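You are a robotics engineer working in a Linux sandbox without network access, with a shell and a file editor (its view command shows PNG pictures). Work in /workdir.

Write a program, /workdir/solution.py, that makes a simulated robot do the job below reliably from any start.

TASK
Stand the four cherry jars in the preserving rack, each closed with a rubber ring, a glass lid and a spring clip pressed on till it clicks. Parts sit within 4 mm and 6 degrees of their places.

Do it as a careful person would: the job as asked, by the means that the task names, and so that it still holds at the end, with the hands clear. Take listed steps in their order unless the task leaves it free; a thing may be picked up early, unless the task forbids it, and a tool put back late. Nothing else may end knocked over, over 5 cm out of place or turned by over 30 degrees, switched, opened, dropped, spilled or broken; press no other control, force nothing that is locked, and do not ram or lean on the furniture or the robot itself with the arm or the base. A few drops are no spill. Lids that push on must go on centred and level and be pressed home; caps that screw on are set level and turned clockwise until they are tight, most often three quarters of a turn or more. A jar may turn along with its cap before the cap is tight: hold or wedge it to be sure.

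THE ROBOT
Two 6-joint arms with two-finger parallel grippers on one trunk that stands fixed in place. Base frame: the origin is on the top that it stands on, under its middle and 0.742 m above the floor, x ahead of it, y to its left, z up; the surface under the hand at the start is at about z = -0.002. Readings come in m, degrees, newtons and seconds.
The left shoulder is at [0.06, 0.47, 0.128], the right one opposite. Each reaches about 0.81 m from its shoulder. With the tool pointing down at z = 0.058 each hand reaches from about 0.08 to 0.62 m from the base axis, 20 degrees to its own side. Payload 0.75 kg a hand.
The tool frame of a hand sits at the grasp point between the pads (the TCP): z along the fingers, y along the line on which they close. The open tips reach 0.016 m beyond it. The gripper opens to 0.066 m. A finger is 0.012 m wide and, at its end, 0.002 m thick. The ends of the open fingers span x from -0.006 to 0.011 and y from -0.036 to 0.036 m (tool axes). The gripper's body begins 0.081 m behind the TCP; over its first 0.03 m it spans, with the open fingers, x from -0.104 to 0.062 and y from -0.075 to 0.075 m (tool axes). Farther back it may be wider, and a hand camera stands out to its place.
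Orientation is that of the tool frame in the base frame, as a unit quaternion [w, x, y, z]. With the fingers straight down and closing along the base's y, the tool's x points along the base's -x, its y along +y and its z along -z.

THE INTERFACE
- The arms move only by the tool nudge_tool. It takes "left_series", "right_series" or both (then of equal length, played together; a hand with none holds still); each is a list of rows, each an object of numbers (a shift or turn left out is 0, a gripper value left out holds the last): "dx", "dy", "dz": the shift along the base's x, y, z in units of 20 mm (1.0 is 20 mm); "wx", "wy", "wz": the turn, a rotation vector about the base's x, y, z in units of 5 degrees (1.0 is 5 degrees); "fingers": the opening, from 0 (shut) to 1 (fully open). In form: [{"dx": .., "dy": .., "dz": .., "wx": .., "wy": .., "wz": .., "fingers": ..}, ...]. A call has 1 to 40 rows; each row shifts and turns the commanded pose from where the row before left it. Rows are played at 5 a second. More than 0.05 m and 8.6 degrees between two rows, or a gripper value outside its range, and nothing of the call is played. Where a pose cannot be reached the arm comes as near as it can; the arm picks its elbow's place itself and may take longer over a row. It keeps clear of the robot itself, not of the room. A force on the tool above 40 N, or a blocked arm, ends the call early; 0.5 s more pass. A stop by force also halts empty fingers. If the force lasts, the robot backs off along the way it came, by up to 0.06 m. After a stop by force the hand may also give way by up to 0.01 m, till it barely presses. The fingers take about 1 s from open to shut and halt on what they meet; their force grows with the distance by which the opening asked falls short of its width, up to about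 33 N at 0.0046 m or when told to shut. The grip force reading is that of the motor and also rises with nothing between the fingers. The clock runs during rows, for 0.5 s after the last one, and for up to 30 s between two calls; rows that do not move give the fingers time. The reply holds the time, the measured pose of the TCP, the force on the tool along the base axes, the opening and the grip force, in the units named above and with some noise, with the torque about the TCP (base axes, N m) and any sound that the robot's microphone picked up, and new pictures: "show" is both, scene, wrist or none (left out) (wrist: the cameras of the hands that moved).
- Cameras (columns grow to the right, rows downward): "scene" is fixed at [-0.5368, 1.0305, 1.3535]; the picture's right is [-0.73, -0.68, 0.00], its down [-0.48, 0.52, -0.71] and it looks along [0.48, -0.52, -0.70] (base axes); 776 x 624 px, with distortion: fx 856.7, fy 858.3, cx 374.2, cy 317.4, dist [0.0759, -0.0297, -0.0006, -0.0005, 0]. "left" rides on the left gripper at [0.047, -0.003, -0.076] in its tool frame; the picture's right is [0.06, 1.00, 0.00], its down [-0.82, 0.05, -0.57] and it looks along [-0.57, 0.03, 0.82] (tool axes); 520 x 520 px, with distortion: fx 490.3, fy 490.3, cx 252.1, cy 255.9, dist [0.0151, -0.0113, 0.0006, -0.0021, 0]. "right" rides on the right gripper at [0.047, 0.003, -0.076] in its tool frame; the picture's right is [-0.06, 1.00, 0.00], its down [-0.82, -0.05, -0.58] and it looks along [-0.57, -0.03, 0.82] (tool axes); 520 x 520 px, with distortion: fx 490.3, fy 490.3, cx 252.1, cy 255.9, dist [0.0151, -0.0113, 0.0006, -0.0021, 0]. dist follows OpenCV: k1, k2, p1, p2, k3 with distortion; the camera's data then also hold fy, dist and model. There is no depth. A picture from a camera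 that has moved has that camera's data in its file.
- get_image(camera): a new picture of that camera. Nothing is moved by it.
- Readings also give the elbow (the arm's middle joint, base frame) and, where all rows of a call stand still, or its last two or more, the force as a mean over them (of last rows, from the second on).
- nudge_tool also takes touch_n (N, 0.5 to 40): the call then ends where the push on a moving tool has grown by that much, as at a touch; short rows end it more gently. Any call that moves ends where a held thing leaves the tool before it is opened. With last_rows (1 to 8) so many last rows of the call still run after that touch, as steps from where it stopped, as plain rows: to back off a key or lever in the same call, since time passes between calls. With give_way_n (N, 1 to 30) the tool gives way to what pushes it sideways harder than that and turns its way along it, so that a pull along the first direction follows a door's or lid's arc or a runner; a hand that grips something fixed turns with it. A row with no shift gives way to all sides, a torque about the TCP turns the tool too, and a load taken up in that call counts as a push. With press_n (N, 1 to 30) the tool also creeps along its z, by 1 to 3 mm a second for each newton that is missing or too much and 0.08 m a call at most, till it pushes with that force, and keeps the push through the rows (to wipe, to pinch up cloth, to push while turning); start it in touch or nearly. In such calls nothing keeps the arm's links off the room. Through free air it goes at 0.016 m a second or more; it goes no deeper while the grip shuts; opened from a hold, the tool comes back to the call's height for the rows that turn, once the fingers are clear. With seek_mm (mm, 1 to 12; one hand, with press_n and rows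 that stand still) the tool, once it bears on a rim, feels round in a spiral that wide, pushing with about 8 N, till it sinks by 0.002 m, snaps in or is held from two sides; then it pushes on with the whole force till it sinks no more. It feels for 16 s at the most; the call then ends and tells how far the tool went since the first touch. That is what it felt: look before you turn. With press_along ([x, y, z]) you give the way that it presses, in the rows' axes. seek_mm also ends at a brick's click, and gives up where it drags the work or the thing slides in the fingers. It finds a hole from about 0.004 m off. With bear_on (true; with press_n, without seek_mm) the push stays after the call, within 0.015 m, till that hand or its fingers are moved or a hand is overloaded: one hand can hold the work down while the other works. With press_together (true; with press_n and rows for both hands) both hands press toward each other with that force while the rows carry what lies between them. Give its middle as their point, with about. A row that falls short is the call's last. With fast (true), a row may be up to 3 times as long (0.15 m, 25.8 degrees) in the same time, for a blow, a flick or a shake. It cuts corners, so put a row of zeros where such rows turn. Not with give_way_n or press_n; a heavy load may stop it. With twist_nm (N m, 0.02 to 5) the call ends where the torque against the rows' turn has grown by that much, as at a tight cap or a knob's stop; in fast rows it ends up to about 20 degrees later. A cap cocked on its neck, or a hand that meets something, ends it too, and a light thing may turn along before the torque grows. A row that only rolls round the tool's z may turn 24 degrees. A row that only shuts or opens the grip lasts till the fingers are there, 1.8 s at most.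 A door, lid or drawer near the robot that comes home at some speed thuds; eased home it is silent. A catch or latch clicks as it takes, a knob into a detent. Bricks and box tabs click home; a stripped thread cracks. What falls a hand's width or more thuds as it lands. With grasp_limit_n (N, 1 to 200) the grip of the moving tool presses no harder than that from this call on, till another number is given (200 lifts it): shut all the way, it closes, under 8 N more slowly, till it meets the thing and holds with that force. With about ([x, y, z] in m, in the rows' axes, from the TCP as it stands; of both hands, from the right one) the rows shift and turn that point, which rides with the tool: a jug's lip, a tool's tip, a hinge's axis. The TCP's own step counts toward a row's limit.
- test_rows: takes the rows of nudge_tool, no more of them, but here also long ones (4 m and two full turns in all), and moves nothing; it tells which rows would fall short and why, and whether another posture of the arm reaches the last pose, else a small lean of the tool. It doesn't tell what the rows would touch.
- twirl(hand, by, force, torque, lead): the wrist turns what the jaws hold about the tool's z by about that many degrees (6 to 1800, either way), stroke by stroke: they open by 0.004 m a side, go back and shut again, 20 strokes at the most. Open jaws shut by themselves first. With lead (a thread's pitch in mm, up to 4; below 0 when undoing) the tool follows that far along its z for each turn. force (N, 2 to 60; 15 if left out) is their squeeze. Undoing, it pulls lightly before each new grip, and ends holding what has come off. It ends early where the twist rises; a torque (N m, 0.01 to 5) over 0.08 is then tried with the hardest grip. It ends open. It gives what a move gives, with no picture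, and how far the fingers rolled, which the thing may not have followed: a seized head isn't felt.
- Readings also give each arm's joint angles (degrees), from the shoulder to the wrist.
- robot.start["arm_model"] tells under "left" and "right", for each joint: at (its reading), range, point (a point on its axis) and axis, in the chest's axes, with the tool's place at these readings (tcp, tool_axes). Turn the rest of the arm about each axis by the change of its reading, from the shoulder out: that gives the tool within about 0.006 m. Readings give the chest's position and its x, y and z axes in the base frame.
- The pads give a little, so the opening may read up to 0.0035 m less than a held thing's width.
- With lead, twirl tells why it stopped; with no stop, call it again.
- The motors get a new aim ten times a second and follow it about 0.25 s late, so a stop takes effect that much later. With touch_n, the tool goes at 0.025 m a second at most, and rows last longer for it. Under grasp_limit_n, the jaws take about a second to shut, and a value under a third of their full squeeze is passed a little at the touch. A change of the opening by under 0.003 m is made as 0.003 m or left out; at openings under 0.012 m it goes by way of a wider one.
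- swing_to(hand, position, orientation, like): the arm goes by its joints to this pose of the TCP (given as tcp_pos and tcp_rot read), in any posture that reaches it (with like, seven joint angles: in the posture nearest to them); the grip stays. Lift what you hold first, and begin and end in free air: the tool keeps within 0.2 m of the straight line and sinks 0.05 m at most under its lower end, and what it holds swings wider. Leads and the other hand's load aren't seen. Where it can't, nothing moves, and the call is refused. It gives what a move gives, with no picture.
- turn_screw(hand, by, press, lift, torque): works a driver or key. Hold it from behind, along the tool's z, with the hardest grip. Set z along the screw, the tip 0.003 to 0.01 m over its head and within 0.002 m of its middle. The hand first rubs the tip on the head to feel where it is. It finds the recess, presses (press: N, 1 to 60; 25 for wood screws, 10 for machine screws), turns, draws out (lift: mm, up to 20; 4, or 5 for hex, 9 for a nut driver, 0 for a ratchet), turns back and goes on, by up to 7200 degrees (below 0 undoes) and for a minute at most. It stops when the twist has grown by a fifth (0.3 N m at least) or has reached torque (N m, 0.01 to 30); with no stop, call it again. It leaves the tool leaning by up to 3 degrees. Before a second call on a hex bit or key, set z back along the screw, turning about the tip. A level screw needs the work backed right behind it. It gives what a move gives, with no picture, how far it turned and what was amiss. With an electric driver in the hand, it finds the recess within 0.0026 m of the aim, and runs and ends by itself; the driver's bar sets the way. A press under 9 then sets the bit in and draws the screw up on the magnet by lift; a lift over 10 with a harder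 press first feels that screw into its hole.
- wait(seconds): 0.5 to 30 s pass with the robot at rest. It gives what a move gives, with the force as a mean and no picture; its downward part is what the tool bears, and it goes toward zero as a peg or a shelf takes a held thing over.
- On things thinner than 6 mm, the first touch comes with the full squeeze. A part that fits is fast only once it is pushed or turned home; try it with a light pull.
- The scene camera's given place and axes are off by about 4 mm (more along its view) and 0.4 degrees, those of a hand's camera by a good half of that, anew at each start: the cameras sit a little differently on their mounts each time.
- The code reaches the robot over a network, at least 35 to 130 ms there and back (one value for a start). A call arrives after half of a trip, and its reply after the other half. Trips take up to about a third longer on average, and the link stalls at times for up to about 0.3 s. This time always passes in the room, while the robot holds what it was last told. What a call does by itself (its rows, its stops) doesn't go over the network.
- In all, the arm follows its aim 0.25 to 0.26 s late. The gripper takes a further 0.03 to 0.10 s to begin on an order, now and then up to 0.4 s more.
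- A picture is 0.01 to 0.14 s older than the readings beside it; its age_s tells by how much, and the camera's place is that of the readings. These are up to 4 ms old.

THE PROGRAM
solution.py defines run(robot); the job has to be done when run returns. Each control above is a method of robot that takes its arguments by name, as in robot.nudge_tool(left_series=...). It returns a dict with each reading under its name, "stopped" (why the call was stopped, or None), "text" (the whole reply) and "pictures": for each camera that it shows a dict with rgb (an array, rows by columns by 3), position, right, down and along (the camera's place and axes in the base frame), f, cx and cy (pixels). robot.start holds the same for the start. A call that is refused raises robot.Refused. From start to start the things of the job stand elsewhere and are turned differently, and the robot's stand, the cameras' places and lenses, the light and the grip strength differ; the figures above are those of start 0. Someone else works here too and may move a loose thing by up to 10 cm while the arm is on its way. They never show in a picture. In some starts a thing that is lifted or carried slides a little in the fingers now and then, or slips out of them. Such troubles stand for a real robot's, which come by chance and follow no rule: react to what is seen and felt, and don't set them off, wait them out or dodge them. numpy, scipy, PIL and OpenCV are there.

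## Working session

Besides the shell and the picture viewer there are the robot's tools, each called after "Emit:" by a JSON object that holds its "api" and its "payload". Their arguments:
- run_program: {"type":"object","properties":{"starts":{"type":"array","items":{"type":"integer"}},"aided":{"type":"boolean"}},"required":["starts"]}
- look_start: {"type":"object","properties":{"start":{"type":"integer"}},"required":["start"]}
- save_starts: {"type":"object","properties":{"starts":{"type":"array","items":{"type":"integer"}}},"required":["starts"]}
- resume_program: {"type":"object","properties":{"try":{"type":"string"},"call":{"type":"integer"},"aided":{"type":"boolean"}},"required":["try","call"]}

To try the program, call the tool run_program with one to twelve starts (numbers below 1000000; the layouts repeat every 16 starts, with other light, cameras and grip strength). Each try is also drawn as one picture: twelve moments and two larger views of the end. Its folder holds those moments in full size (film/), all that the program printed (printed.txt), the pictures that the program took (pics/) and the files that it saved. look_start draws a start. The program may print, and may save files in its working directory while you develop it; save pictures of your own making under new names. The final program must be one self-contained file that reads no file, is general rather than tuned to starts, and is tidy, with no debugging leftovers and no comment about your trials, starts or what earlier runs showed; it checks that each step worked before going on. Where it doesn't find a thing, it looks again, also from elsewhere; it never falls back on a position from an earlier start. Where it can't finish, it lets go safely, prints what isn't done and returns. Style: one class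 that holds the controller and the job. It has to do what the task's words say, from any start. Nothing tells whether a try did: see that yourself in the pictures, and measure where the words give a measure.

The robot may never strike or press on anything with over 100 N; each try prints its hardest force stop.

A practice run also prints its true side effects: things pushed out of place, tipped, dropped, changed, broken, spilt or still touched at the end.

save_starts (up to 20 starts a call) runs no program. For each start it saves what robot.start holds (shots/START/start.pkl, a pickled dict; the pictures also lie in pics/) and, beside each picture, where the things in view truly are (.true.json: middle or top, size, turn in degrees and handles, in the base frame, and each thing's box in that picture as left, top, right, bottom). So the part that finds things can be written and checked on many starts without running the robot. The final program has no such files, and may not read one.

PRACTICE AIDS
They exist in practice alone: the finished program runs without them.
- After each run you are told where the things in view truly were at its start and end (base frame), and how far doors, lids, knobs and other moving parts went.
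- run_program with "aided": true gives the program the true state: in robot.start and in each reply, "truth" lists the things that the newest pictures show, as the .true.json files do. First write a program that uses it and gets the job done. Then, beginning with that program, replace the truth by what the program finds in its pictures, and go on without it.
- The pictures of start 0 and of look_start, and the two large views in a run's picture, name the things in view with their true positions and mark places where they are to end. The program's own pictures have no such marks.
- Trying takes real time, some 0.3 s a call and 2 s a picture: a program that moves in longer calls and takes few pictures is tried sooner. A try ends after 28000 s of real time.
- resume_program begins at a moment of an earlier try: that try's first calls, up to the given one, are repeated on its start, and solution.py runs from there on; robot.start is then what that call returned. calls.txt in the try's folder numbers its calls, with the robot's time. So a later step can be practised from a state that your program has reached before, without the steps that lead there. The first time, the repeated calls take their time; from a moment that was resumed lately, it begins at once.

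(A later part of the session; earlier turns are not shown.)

Emit:
{"api": "run_program", "payload": {"starts": [49,50,51,52,53,55,56,57,58,59,60,62], "aided": true}}

```text
start 49: the program ran to its end; ended at 2193 s after 1041 calls; force stops 0; side effects: none; picture: runs/032_start49/film.png
truly, at the start (base frame, m): preserving rack middle [0.336, 0.047, 0.047], turned -93.0 degrees; cherry jar middle [0.419, 0.205, 0.035], turned 54.0 degrees; rubber ring middle [0.174, -0.14, 0.015], turned -89.0 degrees; glass lid middle [0.411, -0.244, 0.004], turned -30.0 degrees; cherry jar middle [0.296, 0.441, 0.035], turned -26.0 degrees; rubber ring middle [0.175, -0.238, 0.015], turned -89.0 degrees; glass lid middle [0.283, -0.201, 0.004], turned 162.0 degrees; cherry jar middle [0.297, 0.309, 0.035], turned 174.0 degrees; rubber ring middle [0.176, -0.336, 0.015], turned -89.0 degrees; glass lid middle [0.364, -0.138, 0.004], turned -89.0 degrees; cherry jar middle [0.335, 0.207, 0.035], turned 86.0 degrees; rubber ring middle [0.269, -0.139, 0.015], turned -89.0 degrees; glass lid middle [0.344, -0.358, 0.004], turned 116.0 degrees; spring clip middle [0.201, 0.405, 0.005], turned -20.0 degrees; spring clip middle [0.031, 0.283, -0.003], turned -143.0 degrees; spring clip middle [0.212, 0.273, 0.005], turned 7.0 degrees
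truly, at the end (base frame, m): preserving rack middle [0.336, 0.047, 0.047], turned -93.0 degrees; cherry jar middle [0.292, 0.006, 0.035], turned -130.0 degrees; rubber ring middle [0.296, 0.092, 0.063], turned -140.0 degrees; glass lid middle [0.378, 0.001, 0.071], turned 27.0 degrees; cherry jar middle [0.296, 0.092, 0.035], turned 76.0 degrees; rubber ring middle [0.377, 0.002, 0.063], turned -172.0 degrees; glass lid middle [0.296, 0.092, 0.071], turned -171.0 degrees; cherry jar middle [0.38, 0.088, 0.035], turned 171.0 degrees; rubber ring middle [0.292, 0.006, 0.063], turned 102.0 degrees; glass lid middle [0.381, 0.088, 0.071], turned -78.0 degrees; cherry jar middle [0.377, 0.002, 0.035], turned -156.0 degrees; rubber ring middle [0.381, 0.088, 0.063], turned 23.0 degrees; glass lid middle [0.292, 0.006, 0.071], turned 143.0 degrees; spring clip middle [0.377, 0.002, 0.067], turned 87.0 degrees; spring clip middle [0.296, 0.092, 0.067], turned 87.0 degrees; spring clip middle [0.292, 0.006, 0.067], turned -92.0 degrees
422 s: a jar is not where it was seen
995 s: stopped in row 5 (right hand): the held thing left the tool; the commanded pose is now the measured one
1570 s: stopped in row 6 (left hand): the held thing left the tool; the commanded pose is now the measured one
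1900 s: a clip is not where it was seen
Jar 1: closed
Jar 2: closed
Jar 3: closed
Jar 4: closed
cpu 321 /workdir/runs/032_start49

start 50: the program ran to its end; ended at 1526 s after 770 calls; force stops 0; side effects: none; picture: runs/032_start50/film.png
truly, at the start (base frame, m): preserving rack middle [0.294, -0.041, 0.048], turned -87.0 degrees; cherry jar middle [0.438, 0.163, 0.036], turned -160.0 degrees; rubber ring middle [0.288, -0.21, 0.016], turned -84.0 degrees; glass lid middle [0.505, -0.4, 0.005], turned 20.0 degrees; cherry jar middle [0.385, 0.445, 0.031], turned -37.0 degrees; rubber ring middle [0.299, -0.308, 0.016], turned -84.0 degrees; glass lid middle [0.364, -0.289, 0.005], turned 85.0 degrees; cherry jar middle [0.282, 0.262, 0.036], turned 86.0 degrees; rubber ring middle [0.31, -0.405, 0.016], turned -84.0 degrees; glass lid middle [0.485, -0.203, 0.005], turned -141.0 degrees; cherry jar middle [0.332, 0.171, 0.036], turned -84.0 degrees; rubber ring middle [0.383, -0.2, 0.016], turned -84.0 degrees; glass lid middle [0.366, -0.477, -0.003], turned 134.0 degrees; spring clip middle [0.146, 0.305, 0.002], turned -12.0 degrees; spring clip middle [0.184, 0.233, 0.006], turned 148.0 degrees; spring clip middle [0.207, 0.153, 0.006], turned -13.0 degrees
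truly, at the end (base frame, m): preserving rack middle [0.294, -0.041, 0.048], turned -87.0 degrees; cherry jar middle [0.254, -0.085, 0.036], turned -68.0 degrees; rubber ring middle [0.336, 0.006, 0.064], turned 121.0 degrees; glass lid middle [0.34, -0.081, 0.072], turned 147.0 degrees; cherry jar middle [0.25, 0.0, 0.036], turned -155.0 degrees; rubber ring middle [0.34, -0.081, 0.064], turned -154.0 degrees; glass lid middle [0.251, 0.0, 0.072], turned -169.0 degrees; cherry jar middle [0.336, 0.006, 0.036], turned 86.0 degrees; rubber ring middle [0.254, -0.085, 0.064], turned 121.0 degrees; glass lid middle [0.336, 0.007, 0.072], turned 11.0 degrees; cherry jar middle [0.34, -0.081, 0.036], turned -22.0 degrees; rubber ring middle [0.251, 0.0, 0.064], turned 25.0 degrees; glass lid middle [0.254, -0.085, 0.072], turned 91.0 degrees; spring clip middle [0.25, 0.0, 0.068], turned 92.0 degrees; spring clip middle [0.254, -0.085, 0.068], turned 92.0 degrees; spring clip middle [0.34, -0.081, 0.068], turned -90.0 degrees
1373 s: the fingers do not get round the clip
Jar 1: closed
Jar 2: closed
Jar 3: closed
Jar 4: closed
cpu 199 /workdir/runs/032_start50

start 51: the program ran to its end; ended at 1806 s after 924 calls; force stops 0; side effects: none; picture: runs/032_start51/film.png
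truly, at the start (base frame, m): preserving rack middle [0.389, -0.047, 0.051], turned -89.0 degrees; cherry jar middle [0.45, 0.116, 0.039], turned 172.0 degrees; rubber ring middle [0.292, -0.24, 0.02], turned -81.0 degrees; glass lid middle [0.557, -0.457, 0.005], turned -85.0 degrees; cherry jar middle [0.474, 0.253, 0.039], turned -48.0 degrees; rubber ring middle [0.308, -0.336, 0.02], turned -81.0 degrees; glass lid middle [0.527, -0.307, 0.008], turned 37.0 degrees; cherry jar middle [0.394, 0.379, 0.039], turned 144.0 degrees; rubber ring middle [0.323, -0.433, 0.02], turned -81.0 degrees; glass lid middle [0.447, -0.209, 0.008], turned -54.0 degrees; cherry jar middle [0.341, 0.143, 0.039], turned 51.0 degrees; rubber ring middle [0.386, -0.225, 0.02], turned -81.0 degrees; glass lid middle [0.437, -0.361, 0.008], turned -53.0 degrees; spring clip middle [0.183, 0.344, 0.007], turned 28.0 degrees; spring clip middle [0.174, 0.249, 0.006], turned -159.0 degrees; spring clip middle [0.158, 0.053, 0.001], turned 156.0 degrees
truly, at the end (base frame, m): preserving rack middle [0.389, -0.048, 0.051], turned -89.0 degrees; cherry jar middle [0.433, -0.089, 0.039], turned -112.0 degrees; rubber ring middle [0.345, -0.003, 0.068], turned -150.0 degrees; glass lid middle [0.347, -0.09, 0.075], turned -157.0 degrees; cherry jar middle [0.432, -0.005, 0.039], turned 58.0 degrees; rubber ring middle [0.434, -0.088, 0.068], turned -126.0 degrees; glass lid middle [0.345, -0.004, 0.075], turned 98.0 degrees; cherry jar middle [0.345, -0.004, 0.039], turned 40.0 degrees; rubber ring middle [0.347, -0.089, 0.068], turned 139.0 degrees; glass lid middle [0.432, -0.005, 0.075], turned -37.0 degrees; cherry jar middle [0.347, -0.09, 0.039], turned -143.0 degrees; rubber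 ring middle [0.432, -0.006, 0.068], turned 73.0 degrees; glass lid middle [0.433, -0.088, 0.075], turned 35.0 degrees; spring clip middle [0.432, -0.005, 0.071], turned 90.0 degrees; spring clip middle [0.347, -0.09, 0.071], turned 89.0 degrees; spring clip middle [0.345, -0.004, 0.071], turned 91.0 degrees
1541 s: a clip is not where it was seen
Jar 1: closed
Jar 2: closed
Jar 3: closed
Jar 4: closed
cpu 241 /workdir/runs/032_start51

start 52: the program ran to its end; ended at 1589 s after 819 calls; force stops 0; side effects: none; picture: runs/032_start52/film.png
truly, at the start (base frame, m): preserving rack middle [0.368, 0.031, 0.054], turned -4.0 degrees; cherry jar middle [0.494, 0.226, 0.041], turned -95.0 degrees; rubber ring middle [0.246, -0.138, 0.022], turned -94.0 degrees; glass lid middle [0.383, -0.368, 0.011], turned -10.0 degrees; cherry jar middle [0.404, 0.498, 0.038], turned 63.0 degrees; rubber ring middle [0.239, -0.236, 0.022], turned -94.0 degrees; glass lid middle [0.295, -0.196, 0.011], turned -13.0 degrees; cherry jar middle [0.436, 0.363, 0.041], turned 172.0 degrees; rubber ring middle [0.232, -0.333, 0.022], turned -94.0 degrees; glass lid middle [0.426, -0.144, 0.011], turned 12.0 degrees; cherry jar middle [0.4, 0.235, 0.041], turned -95.0 degrees; rubber ring middle [0.341, -0.145, 0.022], turned -94.0 degrees; glass lid middle [0.302, -0.286, 0.011], turned -151.0 degrees; spring clip middle [0.257, 0.392, 0.009], turned -30.0 degrees; spring clip middle [0.278, 0.333, 0.012], turned 24.0 degrees; spring clip middle [0.572, 0.436, 0.008], turned -84.0 degrees
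truly, at the end (base frame, m): preserving rack middle [0.368, 0.031, 0.054], turned -4.0 degrees; cherry jar middle [0.322, -0.01, 0.041], turned -83.0 degrees; rubber ring middle [0.326, 0.077, 0.07], turned 170.0 degrees; glass lid middle [0.322, -0.011, 0.077], turned -170.0 degrees; cherry jar middle [0.327, 0.077, 0.041], turned -59.0 degrees; rubber ring middle [0.409, -0.015, 0.07], turned -176.0 degrees; glass lid middle [0.327, 0.077, 0.077], turned 42.0 degrees; cherry jar middle [0.412, 0.07, 0.041], turned -11.0 degrees; rubber ring middle [0.322, -0.011, 0.07], turned 105.0 degrees; glass lid middle [0.412, 0.07, 0.077], turned 44.0 degrees; cherry jar middle [0.409, -0.015, 0.041], turned 66.0 degrees; rubber ring middle [0.412, 0.07, 0.07], turned -9.0 degrees; glass lid middle [0.409, -0.015, 0.077], turned -137.0 degrees; spring clip middle [0.412, 0.07, 0.074], turned -93.0 degrees; spring clip middle [0.322, -0.01, 0.074], turned -94.0 degrees; spring clip middle [0.409, -0.015, 0.074], turned -95.0 degrees
Jar 1: closed
Jar 2: closed
Jar 3: closed
Jar 4: closed
cpu 214 /workdir/runs/032_start52

start 53: the program ran to its end; ended at 2008 s after 972 calls; force stops 0; side effects: none; picture: runs/032_start53/film.png
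truly, at the start (base frame, m): preserving rack middle [0.333, -0.02, 0.049], turned -93.0 degrees; cherry jar middle [0.436, 0.161, 0.036], turned -127.0 degrees; rubber ring middle [0.238, -0.197, 0.017], turned -93.0 degrees; glass lid middle [0.442, -0.44, 0.006], turned -172.0 degrees; cherry jar middle [0.501, 0.253, 0.036], turned 13.0 degrees; rubber ring middle [0.233, -0.294, 0.017], turned -93.0 degrees; glass lid middle [0.422, -0.305, 0.006], turned -93.0 degrees; cherry jar middle [0.378, 0.358, 0.036], turned -162.0 degrees; rubber ring middle [0.227, -0.392, 0.017], turned -93.0 degrees; glass lid middle [0.412, -0.172, 0.006], turned -99.0 degrees; cherry jar middle [0.354, 0.161, 0.036], turned -93.0 degrees; rubber ring middle [0.333, -0.202, 0.017], turned -93.0 degrees; glass lid middle [0.295, -0.293, 0.006], turned 132.0 degrees; spring clip middle [0.237, 0.43, 0.006], turned 178.0 degrees; spring clip middle [0.092, 0.162, -0.001], turned -22.0 degrees; spring clip middle [0.255, 0.135, 0.007], turned -89.0 degrees
truly, at the end (base frame, m): preserving rack middle [0.335, -0.023, 0.049], turned -93.0 degrees; cherry jar middle [0.294, 0.022, 0.036], turned -171.0 degrees; rubber ring middle [0.379, 0.019, 0.065], turned -163.0 degrees; glass lid middle [0.29, -0.064, 0.072], turned -129.0 degrees; cherry jar middle [0.29, -0.064, 0.036], turned 162.0 degrees; rubber ring middle [0.376, -0.067, 0.065], turned -141.0 degrees; glass lid middle [0.376, -0.067, 0.072], turned -35.0 degrees; cherry jar middle [0.379, 0.019, 0.036], turned 166.0 degrees; rubber ring middle [0.29, -0.064, 0.065], turned -44.0 degrees; glass lid middle [0.379, 0.018, 0.072], turned -115.0 degrees; cherry jar middle [0.376, -0.068, 0.036], turned 25.0 degrees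; rubber ring middle [0.294, 0.022, 0.065], turned -7.0 degrees; glass lid middle [0.295, 0.021, 0.072], turned 115.0 degrees; spring clip middle [0.294, 0.022, 0.069], turned 86.0 degrees; spring clip middle [0.29, -0.064, 0.069], turned 88.0 degrees; spring clip middle [0.376, -0.068, 0.069], turned 86.0 degrees
367 s: the jar does not go into its place
668 s: stopped in row 2 (left hand): the held thing left the tool; the commanded pose is now the measured one
Jar 1: closed
Jar 2: closed
Jar 3: closed
Jar 4: closed
cpu 270 /workdir/runs/032_start53

start 55: the program ran to its end; ended at 1650 s after 826 calls; force stops 0; side effects: none; picture: runs/032_start55/film.png
truly, at the start (base frame, m): preserving rack middle [0.357, -0.008, 0.053], turned -83.0 degrees; cherry jar middle [0.428, 0.193, 0.041], turned 15.0 degrees; rubber ring middle [0.254, -0.185, 0.021], turned -92.0 degrees; glass lid middle [0.462, -0.367, 0.01], turned -4.0 degrees; cherry jar middle [0.352, 0.416, 0.041], turned -162.0 degrees; rubber ring middle [0.25, -0.283, 0.021], turned -92.0 degrees; glass lid middle [0.353, -0.424, 0.01], turned 35.0 degrees; cherry jar middle [0.442, 0.402, 0.041], turned 171.0 degrees; rubber ring middle [0.246, -0.381, 0.021], turned -92.0 degrees; glass lid middle [0.454, -0.17, 0.01], turned 24.0 degrees; cherry jar middle [0.315, 0.193, 0.041], turned 93.0 degrees; rubber ring middle [0.349, -0.189, 0.021], turned -92.0 degrees; glass lid middle [0.298, -0.325, 0.01], turned 153.0 degrees; spring clip middle [0.12, 0.314, 0.003], turned -48.0 degrees; spring clip middle [0.098, 0.19, 0.003], turned 96.0 degrees; spring clip middle [0.243, 0.168, 0.018], turned -86.0 degrees
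truly, at the end (base frame, m): preserving rack middle [0.358, -0.008, 0.053], turned -83.0 degrees; cherry jar middle [0.321, -0.057, 0.041], turned 173.0 degrees; rubber ring middle [0.311, 0.03, 0.069], turned -155.0 degrees; glass lid middle [0.407, -0.046, 0.077], turned 69.0 degrees; cherry jar middle [0.31, 0.031, 0.041], turned 130.0 degrees; rubber ring middle [0.406, -0.047, 0.069], turned -115.0 degrees; glass lid middle [0.322, -0.057, 0.077], turned -21.0 degrees; cherry jar middle [0.397, 0.039, 0.041], turned -1.0 degrees; rubber ring middle [0.321, -0.057, 0.069], turned 109.0 degrees; glass lid middle [0.397, 0.038, 0.077], turned 44.0 degrees; cherry jar middle [0.406, -0.046, 0.041], turned -141.0 degrees; rubber ring middle [0.397, 0.039, 0.069], turned 69.0 degrees; glass lid middle [0.311, 0.03, 0.077], turned -20.0 degrees; spring clip middle [0.31, 0.031, 0.073], turned -83.0 degrees; spring clip middle [0.321, -0.057, 0.073], turned -82.0 degrees; spring clip middle [0.406, -0.046, 0.073], turned 96.0 degrees
1400 s: the clip has been moved
Jar 1: closed
Jar 2: closed
Jar 3: closed
Jar 4: closed
cpu 213 /workdir/runs/032_start55

start 56: the program ran to its end; ended at 2035 s after 999 calls; force stops 0; side effects: none; picture: runs/032_start56/film.png
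truly, at the start (base frame, m): preserving rack middle [0.296, 0.042, 0.052], turned -103.0 degrees; cherry jar middle [0.441, 0.249, 0.039], turned -90.0 degrees; rubber ring middle [0.214, -0.142, 0.02], turned -88.0 degrees; glass lid middle [0.467, -0.305, 0.007], turned -111.0 degrees; cherry jar middle [0.45, 0.358, 0.039], turned -163.0 degrees; rubber ring middle [0.216, -0.24, 0.02], turned -89.0 degrees; glass lid middle [0.364, -0.23, 0.009], turned -43.0 degrees; cherry jar middle [0.418, 0.457, 0.039], turned 15.0 degrees; rubber ring middle [0.217, -0.338, 0.02], turned -89.0 degrees; glass lid middle [0.404, -0.138, 0.009], turned -89.0 degrees; cherry jar middle [0.324, 0.284, 0.039], turned 52.0 degrees; rubber ring middle [0.309, -0.14, 0.02], turned -89.0 degrees; glass lid middle [0.274, -0.331, 0.009], turned -25.0 degrees; spring clip middle [0.153, 0.26, 0.002], turned 110.0 degrees; spring clip middle [0.25, 0.332, 0.01], turned -74.0 degrees; preserving fittings board middle [0.31, -0.238, 0.008], turned -89.0 degrees
truly, at the end (base frame, m): preserving rack middle [0.297, 0.041, 0.052], turned -103.0 degrees; cherry jar middle [0.244, 0.007, 0.039], turned -101.0 degrees; rubber ring middle [0.266, 0.09, 0.068], turned -55.0 degrees; glass lid middle [0.244, 0.007, 0.075], turned 119.0 degrees; cherry jar middle [0.348, 0.071, 0.039], turned 168.0 degrees; rubber ring middle [0.33, -0.01, 0.068], turned 15.0 degrees; glass lid middle [0.266, 0.091, 0.075], turned 5.0 degrees; cherry jar middle [0.266, 0.091, 0.039], turned 108.0 degrees; rubber ring middle [0.244, 0.007, 0.068], turned -44.0 degrees; glass lid middle [0.348, 0.071, 0.075], turned -160.0 degrees; cherry jar middle [0.329, -0.01, 0.039], turned 27.0 degrees; rubber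 ring middle [0.348, 0.071, 0.068], turned -138.0 degrees; glass lid middle [0.33, -0.01, 0.075], turned 39.0 degrees; spring clip middle [0.266, 0.091, 0.072], turned 77.0 degrees; spring clip middle [0.329, -0.01, 0.072], turned 77.0 degrees; spring clip middle [0.244, 0.007, 0.072], turned -103.0 degrees
952 s: the lid has been moved
1265 s: stopped in row 7 (left hand): the held thing left the tool; the commanded pose is now the measured one
Jar 1: closed
Jar 2: closed
Jar 3: closed
Jar 4: closed
cpu 280 /workdir/runs/032_start56

start 57: the program ran to its end; ended at 1602 s after 832 calls; force stops 0; side effects: none; picture: runs/032_start57/film.png
truly, at the start (base frame, m): preserving rack middle [0.334, 0.03, 0.052], turned -91.0 degrees; cherry jar middle [0.444, 0.179, 0.04], turned 9.0 degrees; rubber ring middle [0.246, -0.15, 0.02], turned -91.0 degrees; glass lid middle [0.44, -0.426, 0.001], turned -50.0 degrees; cherry jar middle [0.42, 0.312, 0.04], turned 3.0 degrees; rubber ring middle [0.245, -0.248, 0.02], turned -91.0 degrees; glass lid middle [0.353, -0.261, 0.009], turned -110.0 degrees; cherry jar middle [0.405, 0.514, 0.022], turned -13.0 degrees; rubber ring middle [0.243, -0.346, 0.02], turned -91.0 degrees; glass lid middle [0.403, -0.159, 0.009], turned -43.0 degrees; cherry jar middle [0.329, 0.209, 0.04], turned -97.0 degrees; rubber ring middle [0.341, -0.152, 0.02], turned -91.0 degrees; glass lid middle [0.327, -0.412, 0.006], turned -177.0 degrees; spring clip middle [0.231, 0.418, 0.01], turned 146.0 degrees; spring clip middle [0.231, 0.299, 0.01], turned 74.0 degrees; spring clip middle [0.146, 0.197, 0.002], turned -134.0 degrees
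truly, at the end (base frame, m): preserving rack middle [0.334, 0.03, 0.052], turned -91.0 degrees; cherry jar middle [0.292, -0.013, 0.04], turned -141.0 degrees; rubber ring middle [0.293, 0.073, 0.068], turned -25.0 degrees; glass lid middle [0.292, -0.013, 0.076], turned 69.0 degrees; cherry jar middle [0.378, 0.071, 0.04], turned -144.0 degrees; rubber ring middle [0.377, -0.013, 0.068], turned -168.0 degrees; glass lid middle [0.293, 0.072, 0.076], turned 174.0 degrees; cherry jar middle [0.292, 0.073, 0.04], turned 174.0 degrees; rubber ring middle [0.292, -0.013, 0.068], turned 103.0 degrees; glass lid middle [0.379, 0.071, 0.076], turned -160.0 degrees; cherry jar middle [0.377, -0.013, 0.04], turned 54.0 degrees; rubber ring middle [0.378, 0.07, 0.068], turned 166.0 degrees; glass lid middle [0.377, -0.013, 0.076], turned 38.0 degrees; spring clip middle [0.292, 0.073, 0.072], turned 90.0 degrees; spring clip middle [0.292, -0.013, 0.072], turned -91.0 degrees; spring clip middle [0.377, -0.013, 0.072], turned -95.0 degrees
Jar 1: closed
Jar 2: closed
Jar 3: closed
Jar 4: closed
cpu 207 /workdir/runs/032_start57

start 58: the program ran to its end; ended at 1732 s after 855 calls; force stops 0; side effects: none; picture: runs/032_start58/film.png
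truly, at the start (base frame, m): preserving rack middle [0.401, -0.006, 0.055], turned 174.0 degrees; cherry jar middle [0.466, 0.179, 0.043], turned -91.0 degrees; rubber ring middle [0.22, -0.172, 0.023], turned -93.0 degrees; glass lid middle [0.449, -0.336, 0.012], turned 68.0 degrees; cherry jar middle [0.572, 0.289, 0.026], turned 71.0 degrees; rubber ring middle [0.214, -0.27, 0.023], turned -93.0 degrees; glass lid middle [0.347, -0.286, 0.012], turned -22.0 degrees; cherry jar middle [0.433, 0.417, 0.043], turned -79.0 degrees; rubber ring middle [0.208, -0.368, 0.023], turned -93.0 degrees; glass lid middle [0.409, -0.183, 0.012], turned -93.0 degrees; cherry jar middle [0.371, 0.212, 0.043], turned 112.0 degrees; rubber ring middle [0.315, -0.178, 0.023], turned -93.0 degrees; glass lid middle [0.317, -0.398, 0.012], turned 0.0 degrees; spring clip middle [0.225, 0.411, 0.011], turned -31.0 degrees; spring clip middle [0.121, 0.159, 0.005], turned 121.0 degrees; spring clip middle [0.272, 0.267, 0.013], turned 154.0 degrees
truly, at the end (base frame, m): preserving rack middle [0.401, -0.006, 0.055], turned 174.0 degrees; cherry jar middle [0.438, -0.054, 0.043], turned -8.0 degrees; rubber ring middle [0.361, 0.04, 0.071], turned -49.0 degrees; glass lid middle [0.438, -0.055, 0.079], turned 92.0 degrees; cherry jar middle [0.449, 0.03, 0.043], turned -78.0 degrees; rubber ring middle [0.438, -0.055, 0.071], turned -177.0 degrees; glass lid middle [0.361, 0.04, 0.079], turned 167.0 degrees; cherry jar middle [0.362, 0.04, 0.043], turned 139.0 degrees; rubber ring middle [0.354, -0.045, 0.071], turned 111.0 degrees; glass lid middle [0.449, 0.03, 0.079], turned -84.0 degrees; cherry jar middle [0.353, -0.045, 0.043], turned -104.0 degrees; rubber ring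 middle [0.449, 0.03, 0.071], turned -63.0 degrees; glass lid middle [0.354, -0.045, 0.079], turned 148.0 degrees; spring clip middle [0.362, 0.04, 0.075], turned 82.0 degrees; spring clip middle [0.353, -0.045, 0.075], turned 83.0 degrees; spring clip middle [0.438, -0.054, 0.075], turned 84.0 degrees
Jar 1: closed
Jar 2: closed
Jar 3: closed
Jar 4: closed
cpu 239 /workdir/runs/032_start58

start 59: the program ran to its end; ended at 1869 s after 947 calls; force stops 0; side effects: none; picture: runs/032_start59/film.png
truly, at the start (base frame, m): preserving rack middle [0.391, -0.007, 0.053], turned -99.0 degrees; cherry jar middle [0.499, 0.147, 0.041], turned 85.0 degrees; rubber ring middle [0.255, -0.161, 0.022], turned -97.0 degrees; glass lid middle [0.24, -0.424, 0.007], turned 50.0 degrees; cherry jar middle [0.459, 0.291, 0.041], turned 43.0 degrees; rubber ring middle [0.244, -0.258, 0.022], turned -97.0 degrees; glass lid middle [0.339, -0.326, 0.01], turned -134.0 degrees; cherry jar middle [0.515, 0.414, 0.041], turned 15.0 degrees; rubber ring middle [0.232, -0.356, 0.022], turned -97.0 degrees; glass lid middle [0.444, -0.183, 0.01], turned -97.0 degrees; cherry jar middle [0.393, 0.189, 0.041], turned -97.0 degrees; rubber ring middle [0.35, -0.172, 0.022], turned -97.0 degrees; glass lid middle [0.328, -0.226, 0.01], turned 140.0 degrees; spring clip middle [0.261, 0.42, 0.008], turned -57.0 degrees; spring clip middle [0.312, 0.241, 0.011], turned -83.0 degrees; spring clip middle [0.243, 0.235, 0.009], turned 41.0 degrees
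truly, at the end (base frame, m): preserving rack middle [0.391, -0.007, 0.053], turned -99.0 degrees; cherry jar middle [0.426, -0.056, 0.041], turned 166.0 degrees; rubber ring middle [0.356, 0.041, 0.07], turned -24.0 degrees; glass lid middle [0.341, -0.043, 0.077], turned 177.0 degrees; cherry jar middle [0.44, 0.028, 0.041], turned 79.0 degrees; rubber ring middle [0.425, -0.057, 0.07], turned 175.0 degrees; glass lid middle [0.425, -0.055, 0.077], turned -37.0 degrees; cherry jar middle [0.356, 0.041, 0.041], turned -23.0 degrees; rubber ring middle [0.342, -0.042, 0.07], turned 143.0 degrees; glass lid middle [0.44, 0.027, 0.077], turned -91.0 degrees; cherry jar middle [0.342, -0.042, 0.041], turned -16.0 degrees; rubber ring middle [0.44, 0.027, 0.07], turned -135.0 degrees; glass lid middle [0.356, 0.042, 0.077], turned -168.0 degrees; spring clip middle [0.356, 0.041, 0.073], turned 80.0 degrees; spring clip middle [0.426, -0.056, 0.073], turned 79.0 degrees; spring clip middle [0.342, -0.042, 0.073], turned -100.0 degrees
1771 s: a clip does not click
Jar 1: closed
Jar 2: closed
Jar 3: closed
Jar 4: closed
cpu 253 /workdir/runs/032_start59

start 60: the program ran to its end; ended at 1754 s after 883 calls; force stops 0; side effects: none; picture: runs/032_start60/film.png
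truly, at the start (base frame, m): preserving rack middle [0.333, 0.041, 0.057], turned -92.0 degrees; cherry jar middle [0.44, 0.206, 0.044], turned 26.0 degrees; rubber ring middle [0.25, -0.152, 0.025], turned -92.0 degrees; glass lid middle [0.47, -0.428, 0.01], turned -118.0 degrees; cherry jar middle [0.376, 0.294, 0.044], turned -82.0 degrees; rubber ring middle [0.247, -0.25, 0.025], turned -92.0 degrees; glass lid middle [0.353, -0.212, 0.014], turned 105.0 degrees; cherry jar middle [0.573, 0.429, 0.027], turned -95.0 degrees; rubber ring middle [0.244, -0.348, 0.025], turned -92.0 degrees; glass lid middle [0.44, -0.157, 0.014], turned -92.0 degrees; cherry jar middle [0.355, 0.21, 0.044], turned -92.0 degrees; rubber ring middle [0.345, -0.154, 0.025], turned -92.0 degrees; glass lid middle [0.431, -0.322, 0.014], turned 175.0 degrees; spring clip middle [0.213, 0.43, 0.011], turned -106.0 degrees; spring clip middle [0.257, 0.182, 0.015], turned 179.0 degrees; spring clip middle [0.191, 0.338, 0.012], turned 158.0 degrees
truly, at the end (base frame, m): preserving rack middle [0.333, 0.041, 0.057], turned -92.0 degrees; cherry jar middle [0.288, 0.001, 0.044], turned -152.0 degrees; rubber ring middle [0.291, 0.088, 0.073], turned -119.0 degrees; glass lid middle [0.288, 0.002, 0.08], turned 30.0 degrees; cherry jar middle [0.377, 0.084, 0.044], turned 156.0 degrees; rubber ring middle [0.373, -0.003, 0.073], turned -172.0 degrees; glass lid middle [0.291, 0.087, 0.08], turned 162.0 degrees; cherry jar middle [0.291, 0.087, 0.044], turned -96.0 degrees; rubber ring middle [0.288, 0.001, 0.073], turned 100.0 degrees; glass lid middle [0.377, 0.084, 0.08], turned -49.0 degrees; cherry jar middle [0.373, -0.003, 0.044], turned -155.0 degrees; rubber ring middle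 [0.377, 0.084, 0.073], turned -3.0 degrees; glass lid middle [0.372, -0.003, 0.08], turned -68.0 degrees; spring clip middle [0.291, 0.087, 0.076], turned -92.0 degrees; spring clip middle [0.373, -0.003, 0.076], turned -92.0 degrees; spring clip middle [0.377, 0.084, 0.076], turned 89.0 degrees
Jar 1: closed
Jar 2: closed
Jar 3: closed
Jar 4: closed
cpu 257 /workdir/runs/032_start60

start 62: the program ran to its end; ended at 1849 s after 923 calls; force stops 0; side effects: none; picture: runs/032_start62/film.png
truly, at the start (base frame, m): preserving rack middle [0.366, 0.088, 0.054], turned -91.0 degrees; cherry jar middle [0.438, 0.269, 0.042], turned -87.0 degrees; rubber ring middle [0.254, -0.098, 0.023], turned -90.0 degrees; glass lid middle [0.45, -0.355, 0.009], turned 91.0 degrees; cherry jar middle [0.306, 0.572, 0.025], turned -6.0 degrees; rubber ring middle [0.254, -0.196, 0.023], turned -90.0 degrees; glass lid middle [0.432, -0.234, 0.011], turned 127.0 degrees; cherry jar middle [0.438, 0.533, 0.038], turned -53.0 degrees; rubber ring middle [0.254, -0.294, 0.023], turned -90.0 degrees; glass lid middle [0.435, -0.091, 0.011], turned 158.0 degrees; cherry jar middle [0.318, 0.291, 0.042], turned 78.0 degrees; rubber ring middle [0.349, -0.098, 0.023], turned -90.0 degrees; glass lid middle [0.316, -0.253, 0.011], turned 162.0 degrees; spring clip middle [0.205, 0.492, 0.012], turned -68.0 degrees; spring clip middle [0.243, 0.358, 0.019], turned -87.0 degrees; spring clip middle [0.179, 0.321, 0.009], turned -140.0 degrees
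truly, at the end (base frame, m): preserving rack middle [0.366, 0.088, 0.054], turned -91.0 degrees; cherry jar middle [0.408, 0.045, 0.042], turned 32.0 degrees; rubber ring middle [0.408, 0.045, 0.071], turned 66.0 degrees; glass lid middle [0.322, 0.046, 0.078], turned -113.0 degrees; cherry jar middle [0.322, 0.132, 0.042], turned -140.0 degrees; rubber ring middle [0.322, 0.133, 0.071], turned -76.0 degrees; glass lid middle [0.323, 0.133, 0.078], turned 83.0 degrees; cherry jar middle [0.41, 0.131, 0.042], turned 63.0 degrees; rubber ring middle [0.322, 0.047, 0.071], turned 63.0 degrees; glass lid middle [0.411, 0.131, 0.078], turned 74.0 degrees; cherry jar middle [0.323, 0.047, 0.042], turned 137.0 degrees; rubber ring middle [0.411, 0.131, 0.071], turned -161.0 degrees; glass lid middle [0.408, 0.045, 0.078], turned 61.0 degrees; spring clip middle [0.322, 0.132, 0.074], turned 91.0 degrees; spring clip middle [0.408, 0.045, 0.074], turned 89.0 degrees; spring clip middle [0.323, 0.047, 0.074], turned -92.0 degrees
Jar 1: closed
Jar 2: closed
Jar 3: closed
Jar 4: closed
cpu 238 /workdir/runs/032_start62
```

```bash
cd /workdir && cp -r src src_032 && W=150 ./lg 032_start59 1725 1870 "sits lid" | awk '!/sits clip/ || ++n%4==2' | head -70
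```

```text
1728 c868 v211 creep put_on 3 [0.5 0.3 0.3] F [-3.3 3.7 -1.3]
1730 c869 v211 creep put_on 1 [-1.0 0 0] F [0.9 -1.1 1.1]
1733 c871 v211 fingers let_go 26.0 0.1 [-0.5 0.6 -1.1]
1743 c877 v213 sits clip sc0.22 bare=0.17 off=[0.5 -1.7 0.9] (426.4 -54.3 71.6 t0.5 y80) TRUE d[0.4 1.7 -1.4] t0 y79
1746 c878 v213 fingers press 0.0 25.5 [0.3 0.6 1.3]
1752 c881 v213 creep press 1 [-0.4 -0.2 0.8] F [1.0 -0.3 0.6]
1754 c883 v213 push 8 False step=[0.1 -1.1 2.2 -0.2 -0.2 0.1] force=[-1.4 2.0 14.4] 
1754 c884 v213 push 12 False step=[0.2 -1.2 2.1 -0.5 -0.2 0.1] force=[0.8 -2.1 17.2] 
1755 c885 v213 push 16 False step=[0.1 -1.1 2.1 -0.5 -0.2 0.1] force=[0.9 -1.5 18.4] 
1756 c886 v213 push 20 False step=[0.1 -1.1 2.1 -0.4 -0.2 0.1] force=[1.0 -2.9 20.0] 
1757 c887 v213 push 24 False step=[0.1 -1.1 2.1 -0.4 -0.2 0.1] force=[1.4 -3.3 26.2] 
1758 c888 v213 push 28 False step=[0.1 -1.0 2.0 -0.4 -0.2 0.1] force=[2.5 -3.7 29.3] 
1759 c889 v213 push 32 False step=[0 -0.8 2.0 -0.4 -0.2 0] force=[0.2 -2.2 34.0] 
1771 c896 v215 sits clip sc0.20 bare=0.16 off=[0.2 -1.1 0.6] (426.3 -53.9 72.2 t0.4 y80) TRUE d[0.3 2.1 -0.8] t0 y79
1771 c896 v215 TROUBLE a clip does not click 
1781 c903 v217 locate clip sc0.38 (355.0 45.2 71.6 t0.4 y81) TRUE d[1.0 2.2 -1.4] t0 y81
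1781 c903 v217 plan clip left 10 cost=[10.9 5.0 0] goals=241 (356.1 44.2 73.3 t0.0 y80) 
1801 c906 v218 pre s0.82 step=[-0.1 -0.3 0 0 0 -0.1] 
1806 c909 v218 creep take 2 [0.1 0.2 -1.5] F [0.3 -1.2 0.8]
1808 c911 v218 creep take 2 [0.3 0.3 0.1] F [0.9 -0.6 1.0]
1810 c912 v218 fingers take 13.0 19.6 [-0.8 -0.1 -0.5]
1816 c919 v220 held clip s0.51 step=[-0.5 0.2 0.5 0.2 2.4 0.2] before=0.42 step0=[0 0.2 0] (354.6 46.4 106.5 t2.2 y80) TRUE d[0.6 2.4 -1.5] t1 y80
1818 c920 v220 creep put_on 1 [0 -0.1 0.4] F [0.7 0.1 1.5]
1820 c921 v220 creep put_on 1 [0.7 -0.2 1.1] F [0.2 -0.7 1.9]
1823 c923 v220 fingers let_go 26.0 0.0 [0 -0.4 -1.1]
1835 c929 v222 sits clip sc0.22 bare=0.16 off=[0.3 -1.7 0.7] (426.4 -54.3 71.6 t0.5 y80) TRUE d[0.4 1.7 -1.4] t0 y79
1838 c930 v222 fingers press 0.0 24.2 [-0.5 0.2 0.3]
1846 c934 v222 creep press 2 [0.4 0.5 0.6] F [-3.1 3.7 -0.9]
1848 c936 v222 TEXT left follow line (360.5 43.9 101.3 t179.8 y180) ['heard: snap']
1848 c936 v222 push 8 True step=[0.1 -0.1 1.0 -0.1 -0.2 0] force=[0.7 -0.1 9.7] 
1849 c937 v222 push 12 True step=[0.2 -0.1 1.0 -0.2 -0.2 0] force=[1.6 -2.3 15.6] 
1850 c938 v222 push 16 True step=[0.2 -0.1 1.0 -0.1 -0.2 0] force=[-0.8 -0.1 12.7] 
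1862 c945 v224 sits clip sc0.22 bare=0.16 off=[0.4 -1.4 0.6] (426.2 -54.2 71.9 t0.4 y80) TRUE d[0.2 1.8 -1.1] t0 y79
```

View /workdir/runs/032_start59/film.png

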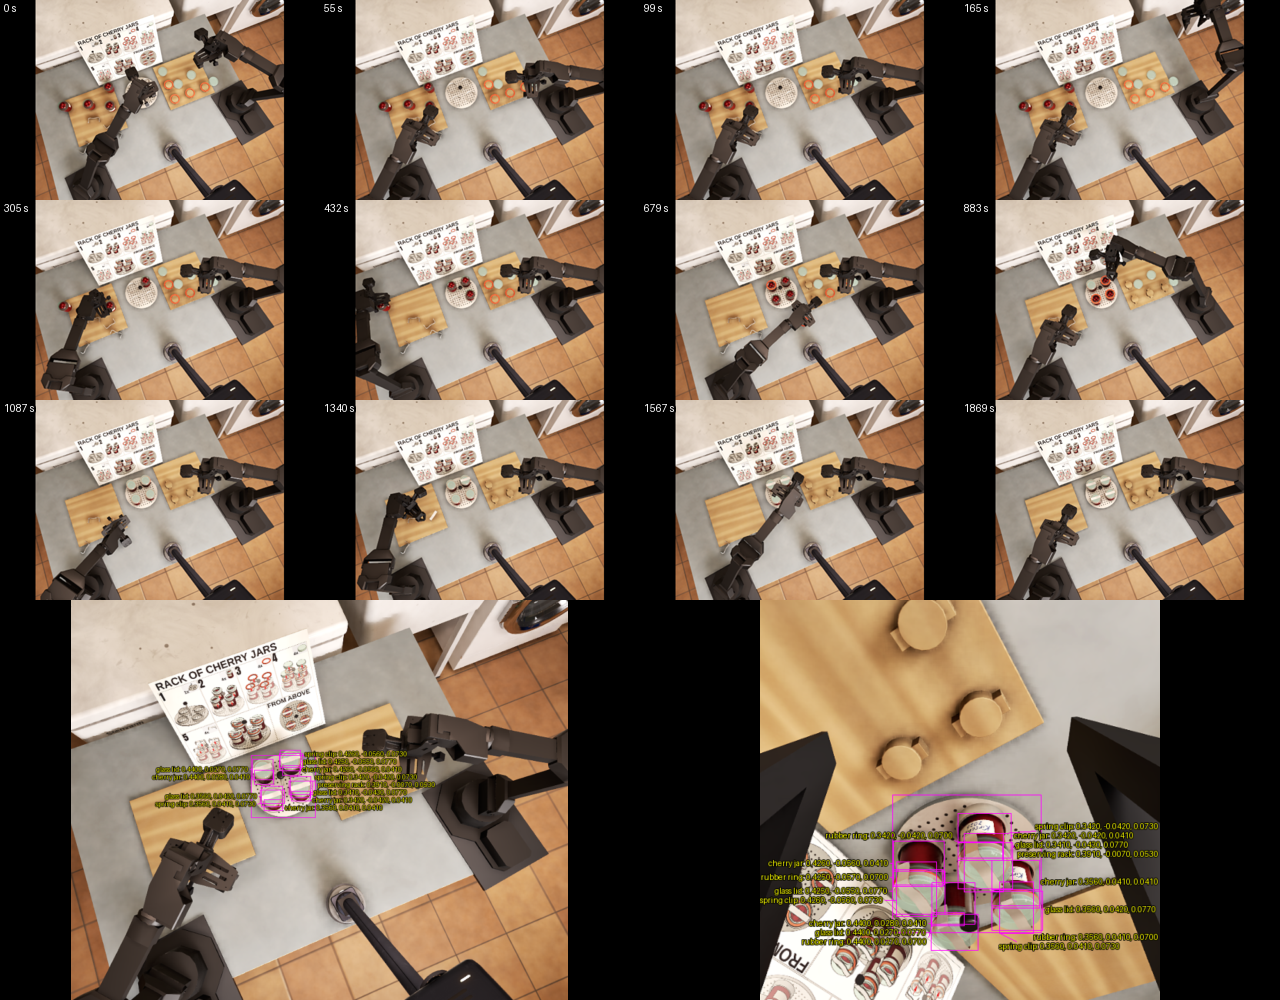

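```bash
cd /workdir && W=150 ./lg 032_start59 1690 1772 "push " | grep -v "(42[0-9]\.\|(44[0-9]\.\|(34[0-9]\.\|(43[0-9]\." ; echo; W=170 ./lg 032_start53 300 430 ; echo;  W=170 ./lg 032_start50 1345 1410 "sits"
```

```text
1700 c851 v208 locate clip sc0.37 (366.9 340.3 16.3 t0.2 y-0) TRUE d[0.9 1.3 -1.7] t0 y179
1700 c851 v208 plan clip left 4 cost=[0 0 0] goals=1 (356.1 44.0 73.3 t0.0 y80) 
1706 c854 v209 pre s0.69 step=[0.2 0.1 0 0 0 -0.1] 
1710 c856 v209 creep take 1 [0.4 0.1 -0.3] F [0.4 -0.5 1.8]
1711 c857 v209 creep take 1 [0.5 0.2 0.4] F [0.4 0 1.3]
1713 c858 v209 fingers take 13.0 19.3 [0 -0.2 -0.5]
1724 c865 v211 held clip s0.37 step=[-0.5 -0.1 -0.3 0 -0.9 0.2] before=0.33 step0=[-0.3 -0.1 0] (355.1 43.2 108.3 t1.0 y-100) TRUE d[1.1 1.2 -1.7] t0 
1728 c868 v211 creep put_on 3 [0.5 0.3 0.3] F [-3.3 3.7 -1.3]
1730 c869 v211 creep put_on 1 [-1.0 0 0] F [0.9 -1.1 1.1]
1733 c871 v211 fingers let_go 26.0 0.1 [-0.5 0.6 -1.1]
1743 c877 v213 sits clip sc0.41 bare=0.21 off=[1.5 -2.0 0.5] (354.5 44.9 71.3 t0.1 y81) TRUE d[0.5 1.9 -1.7] t0 y81
1746 c878 v213 fingers press 0.0 25.5 [0.3 0.6 1.3]
1752 c881 v213 creep press 1 [-0.4 -0.2 0.8] F [1.0 -0.3 0.6]
1771 c896 v215 sits clip sc0.41 bare=0.18 off=[1.5 -1.4 0.7] (354.9 45.2 71.9 t0.4 y81) TRUE d[0.9 2.2 -1.1] t0 y81
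1771 c896 v215 TROUBLE a clip does not click 

 307 c129 v52 locate jar sc0.11 (446.0 161.0 39.5 t28.0 y-106) TRUE d[10.0 0 3.5] t0 y-127
 307 c129 v52 plan jar left 5 cost=[0.3 0.1 0] goals=1 (284.9 -56.2 37.0 t0.0 y87) 
 315 c132 v53 pre s0.18 step=[-0.9 0.4 0 0 0 0] 
 317 c133 v53 creep take 1 [0.4 0.5 1.1] F [0.2 -0.7 0.5]
 319 c134 v53 creep take 1 [0.3 0 0.6] F [-3.2 2.8 0.5]
 320 c135 v53 fingers take 52.3 33.0 [1.4 0.8 0.3]
 336 c143 v55 held jar s0.09 step=[-0.5 0.1 8.9 0.1 -0.8 0] before=0.05 step0=[0.3 0 0] (285.4 -55.9 57.9 t0.9 y177) TRUE d[-15.6 4.1 -13.1] t28 y69
 339 c144 v55 creep put_on 1 [-0.4 0.1 0.6] F [-0.2 -0.5 0.1]
 340 c145 v55 creep put_on 1 [-0.3 -1.2 11.6] F [-3.3 2.7 14.3]
 344 c149 v57 held jar s0.09 step=[3.9 0 5.6 0.1 13.9 0] before=0.05 step0=[0.2 0 0] (288.4 -56.5 62.4 t14.1 y176) TRUE d[-11.6 3.5 -8.6] t28 y69
 348 c151 v57 creep put_on 2 [-0.2 0.7 1.3] F [-1.7 6.1 -2.5]
 349 c152 v57 creep put_on 1 [-0.6 -2.1 11.6] F [-3.0 2.3 16.4]
 354 c156 v59 held jar s0.10 step=[-0.3 0 20.2 -0.1 -2.6 0] before=0.05 step0=[0.3 0 0] (286.1 -56.9 46.6 t2.8 y176) TRUE d[-12.9 4.1 -23.4] t28 y69
 356 c157 v59 creep put_on 1 [0.5 0.6 -0.1] F [-0.5 -0.5 -0.8]
 358 c158 v59 creep put_on 1 [-2.3 -1.6 11.4] F [-2.7 2.8 16.1]
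 362 c162 v61 held jar s0.11 step=[7.9 0.3 2.7 0.3 23.0 0] before=0.07 step0=[0.3 0 0] (293.0 -57.2 66.1 t23.0 y177) TRUE d[-8.0 2.8 -4.9] t28 y69
 364 c163 v61 creep put_on 1 [0.1 0.5 0.5] F [0.1 0.5 -0.4]
 366 c164 v61 creep put_on 1 [-5.0 -2.6 7.8] F [-4.4 1.9 13.4]
 367 c165 v61 TROUBLE the jar does not go into its place 
 381 c169 v61 creep recover 1 [-0.1 -0.7 1.4] F [-0.7 -0.5 4.7]
 382 c170 v61 fingers let_go 66.0 0.1 [0.4 0.8 -1.5]
 401 c180 v65 locate jar sc0.18 (497.5 257.5 37.3 t0.4 y-0) TRUE d[-3.5 4.5 1.3] t0 y13
 401 c180 v65 plan jar left 5 cost=[0.5 0.5 0] goals=1 (286.8 -59.3 37.0 t0.0 y87) 
 409 c183 v66 pre s0.56 step=[0.1 0.1 -0.1 0 0 0] 
 410 c184 v66 creep take 1 [0.4 -0.8 1.4] F [0.1 0.1 1.7]
 413 c186 v66 creep take 2 [-0.2 -0.4 0.3] F [1.5 0.5 2.0]
 414 c187 v66 fingers take 52.1 33.3 [0.2 0 -0.3]

1349 c682 v179 locate clip sc0.33 (151.5 302.3 0.7 t89.9 y-13) TRUE d[5.5 -2.7 -1.3] t90 y-12
1349 c682 v179 plan clip left 18 cost=[1.7 2.9 14.6] goals=241 (232.0 320.0 14.3 t11.0 y-180) 
1368 c685 v180 pre s0.31 step=[-0.6 -0.1 0 0 0 0] 
1372 c687 v180 creep take 1 [-0.9 -0.9 -0.2] F [-0.2 -0.8 1.0]
1373 c688 v180 creep take 1 [-1.0 -1.8 3.5] F [-5.9 -0.5 27.3]
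1373 c688 v180 TROUBLE the fingers do not get round the clip 
1388 c696 v182 locate clip sc0.33 (150.7 303.1 2.2 t90.3 y167) TRUE d[4.7 -1.9 0.2] t90 y-12
1388 c696 v182 plan clip left 25 cost=[2.0 2.9 14.8] goals=241 (292.0 360.0 14.3 t11.0 y-30) 
1408 c699 v183 pre s0.71 step=[-0.1 0.6 0 0 0 0] 
```

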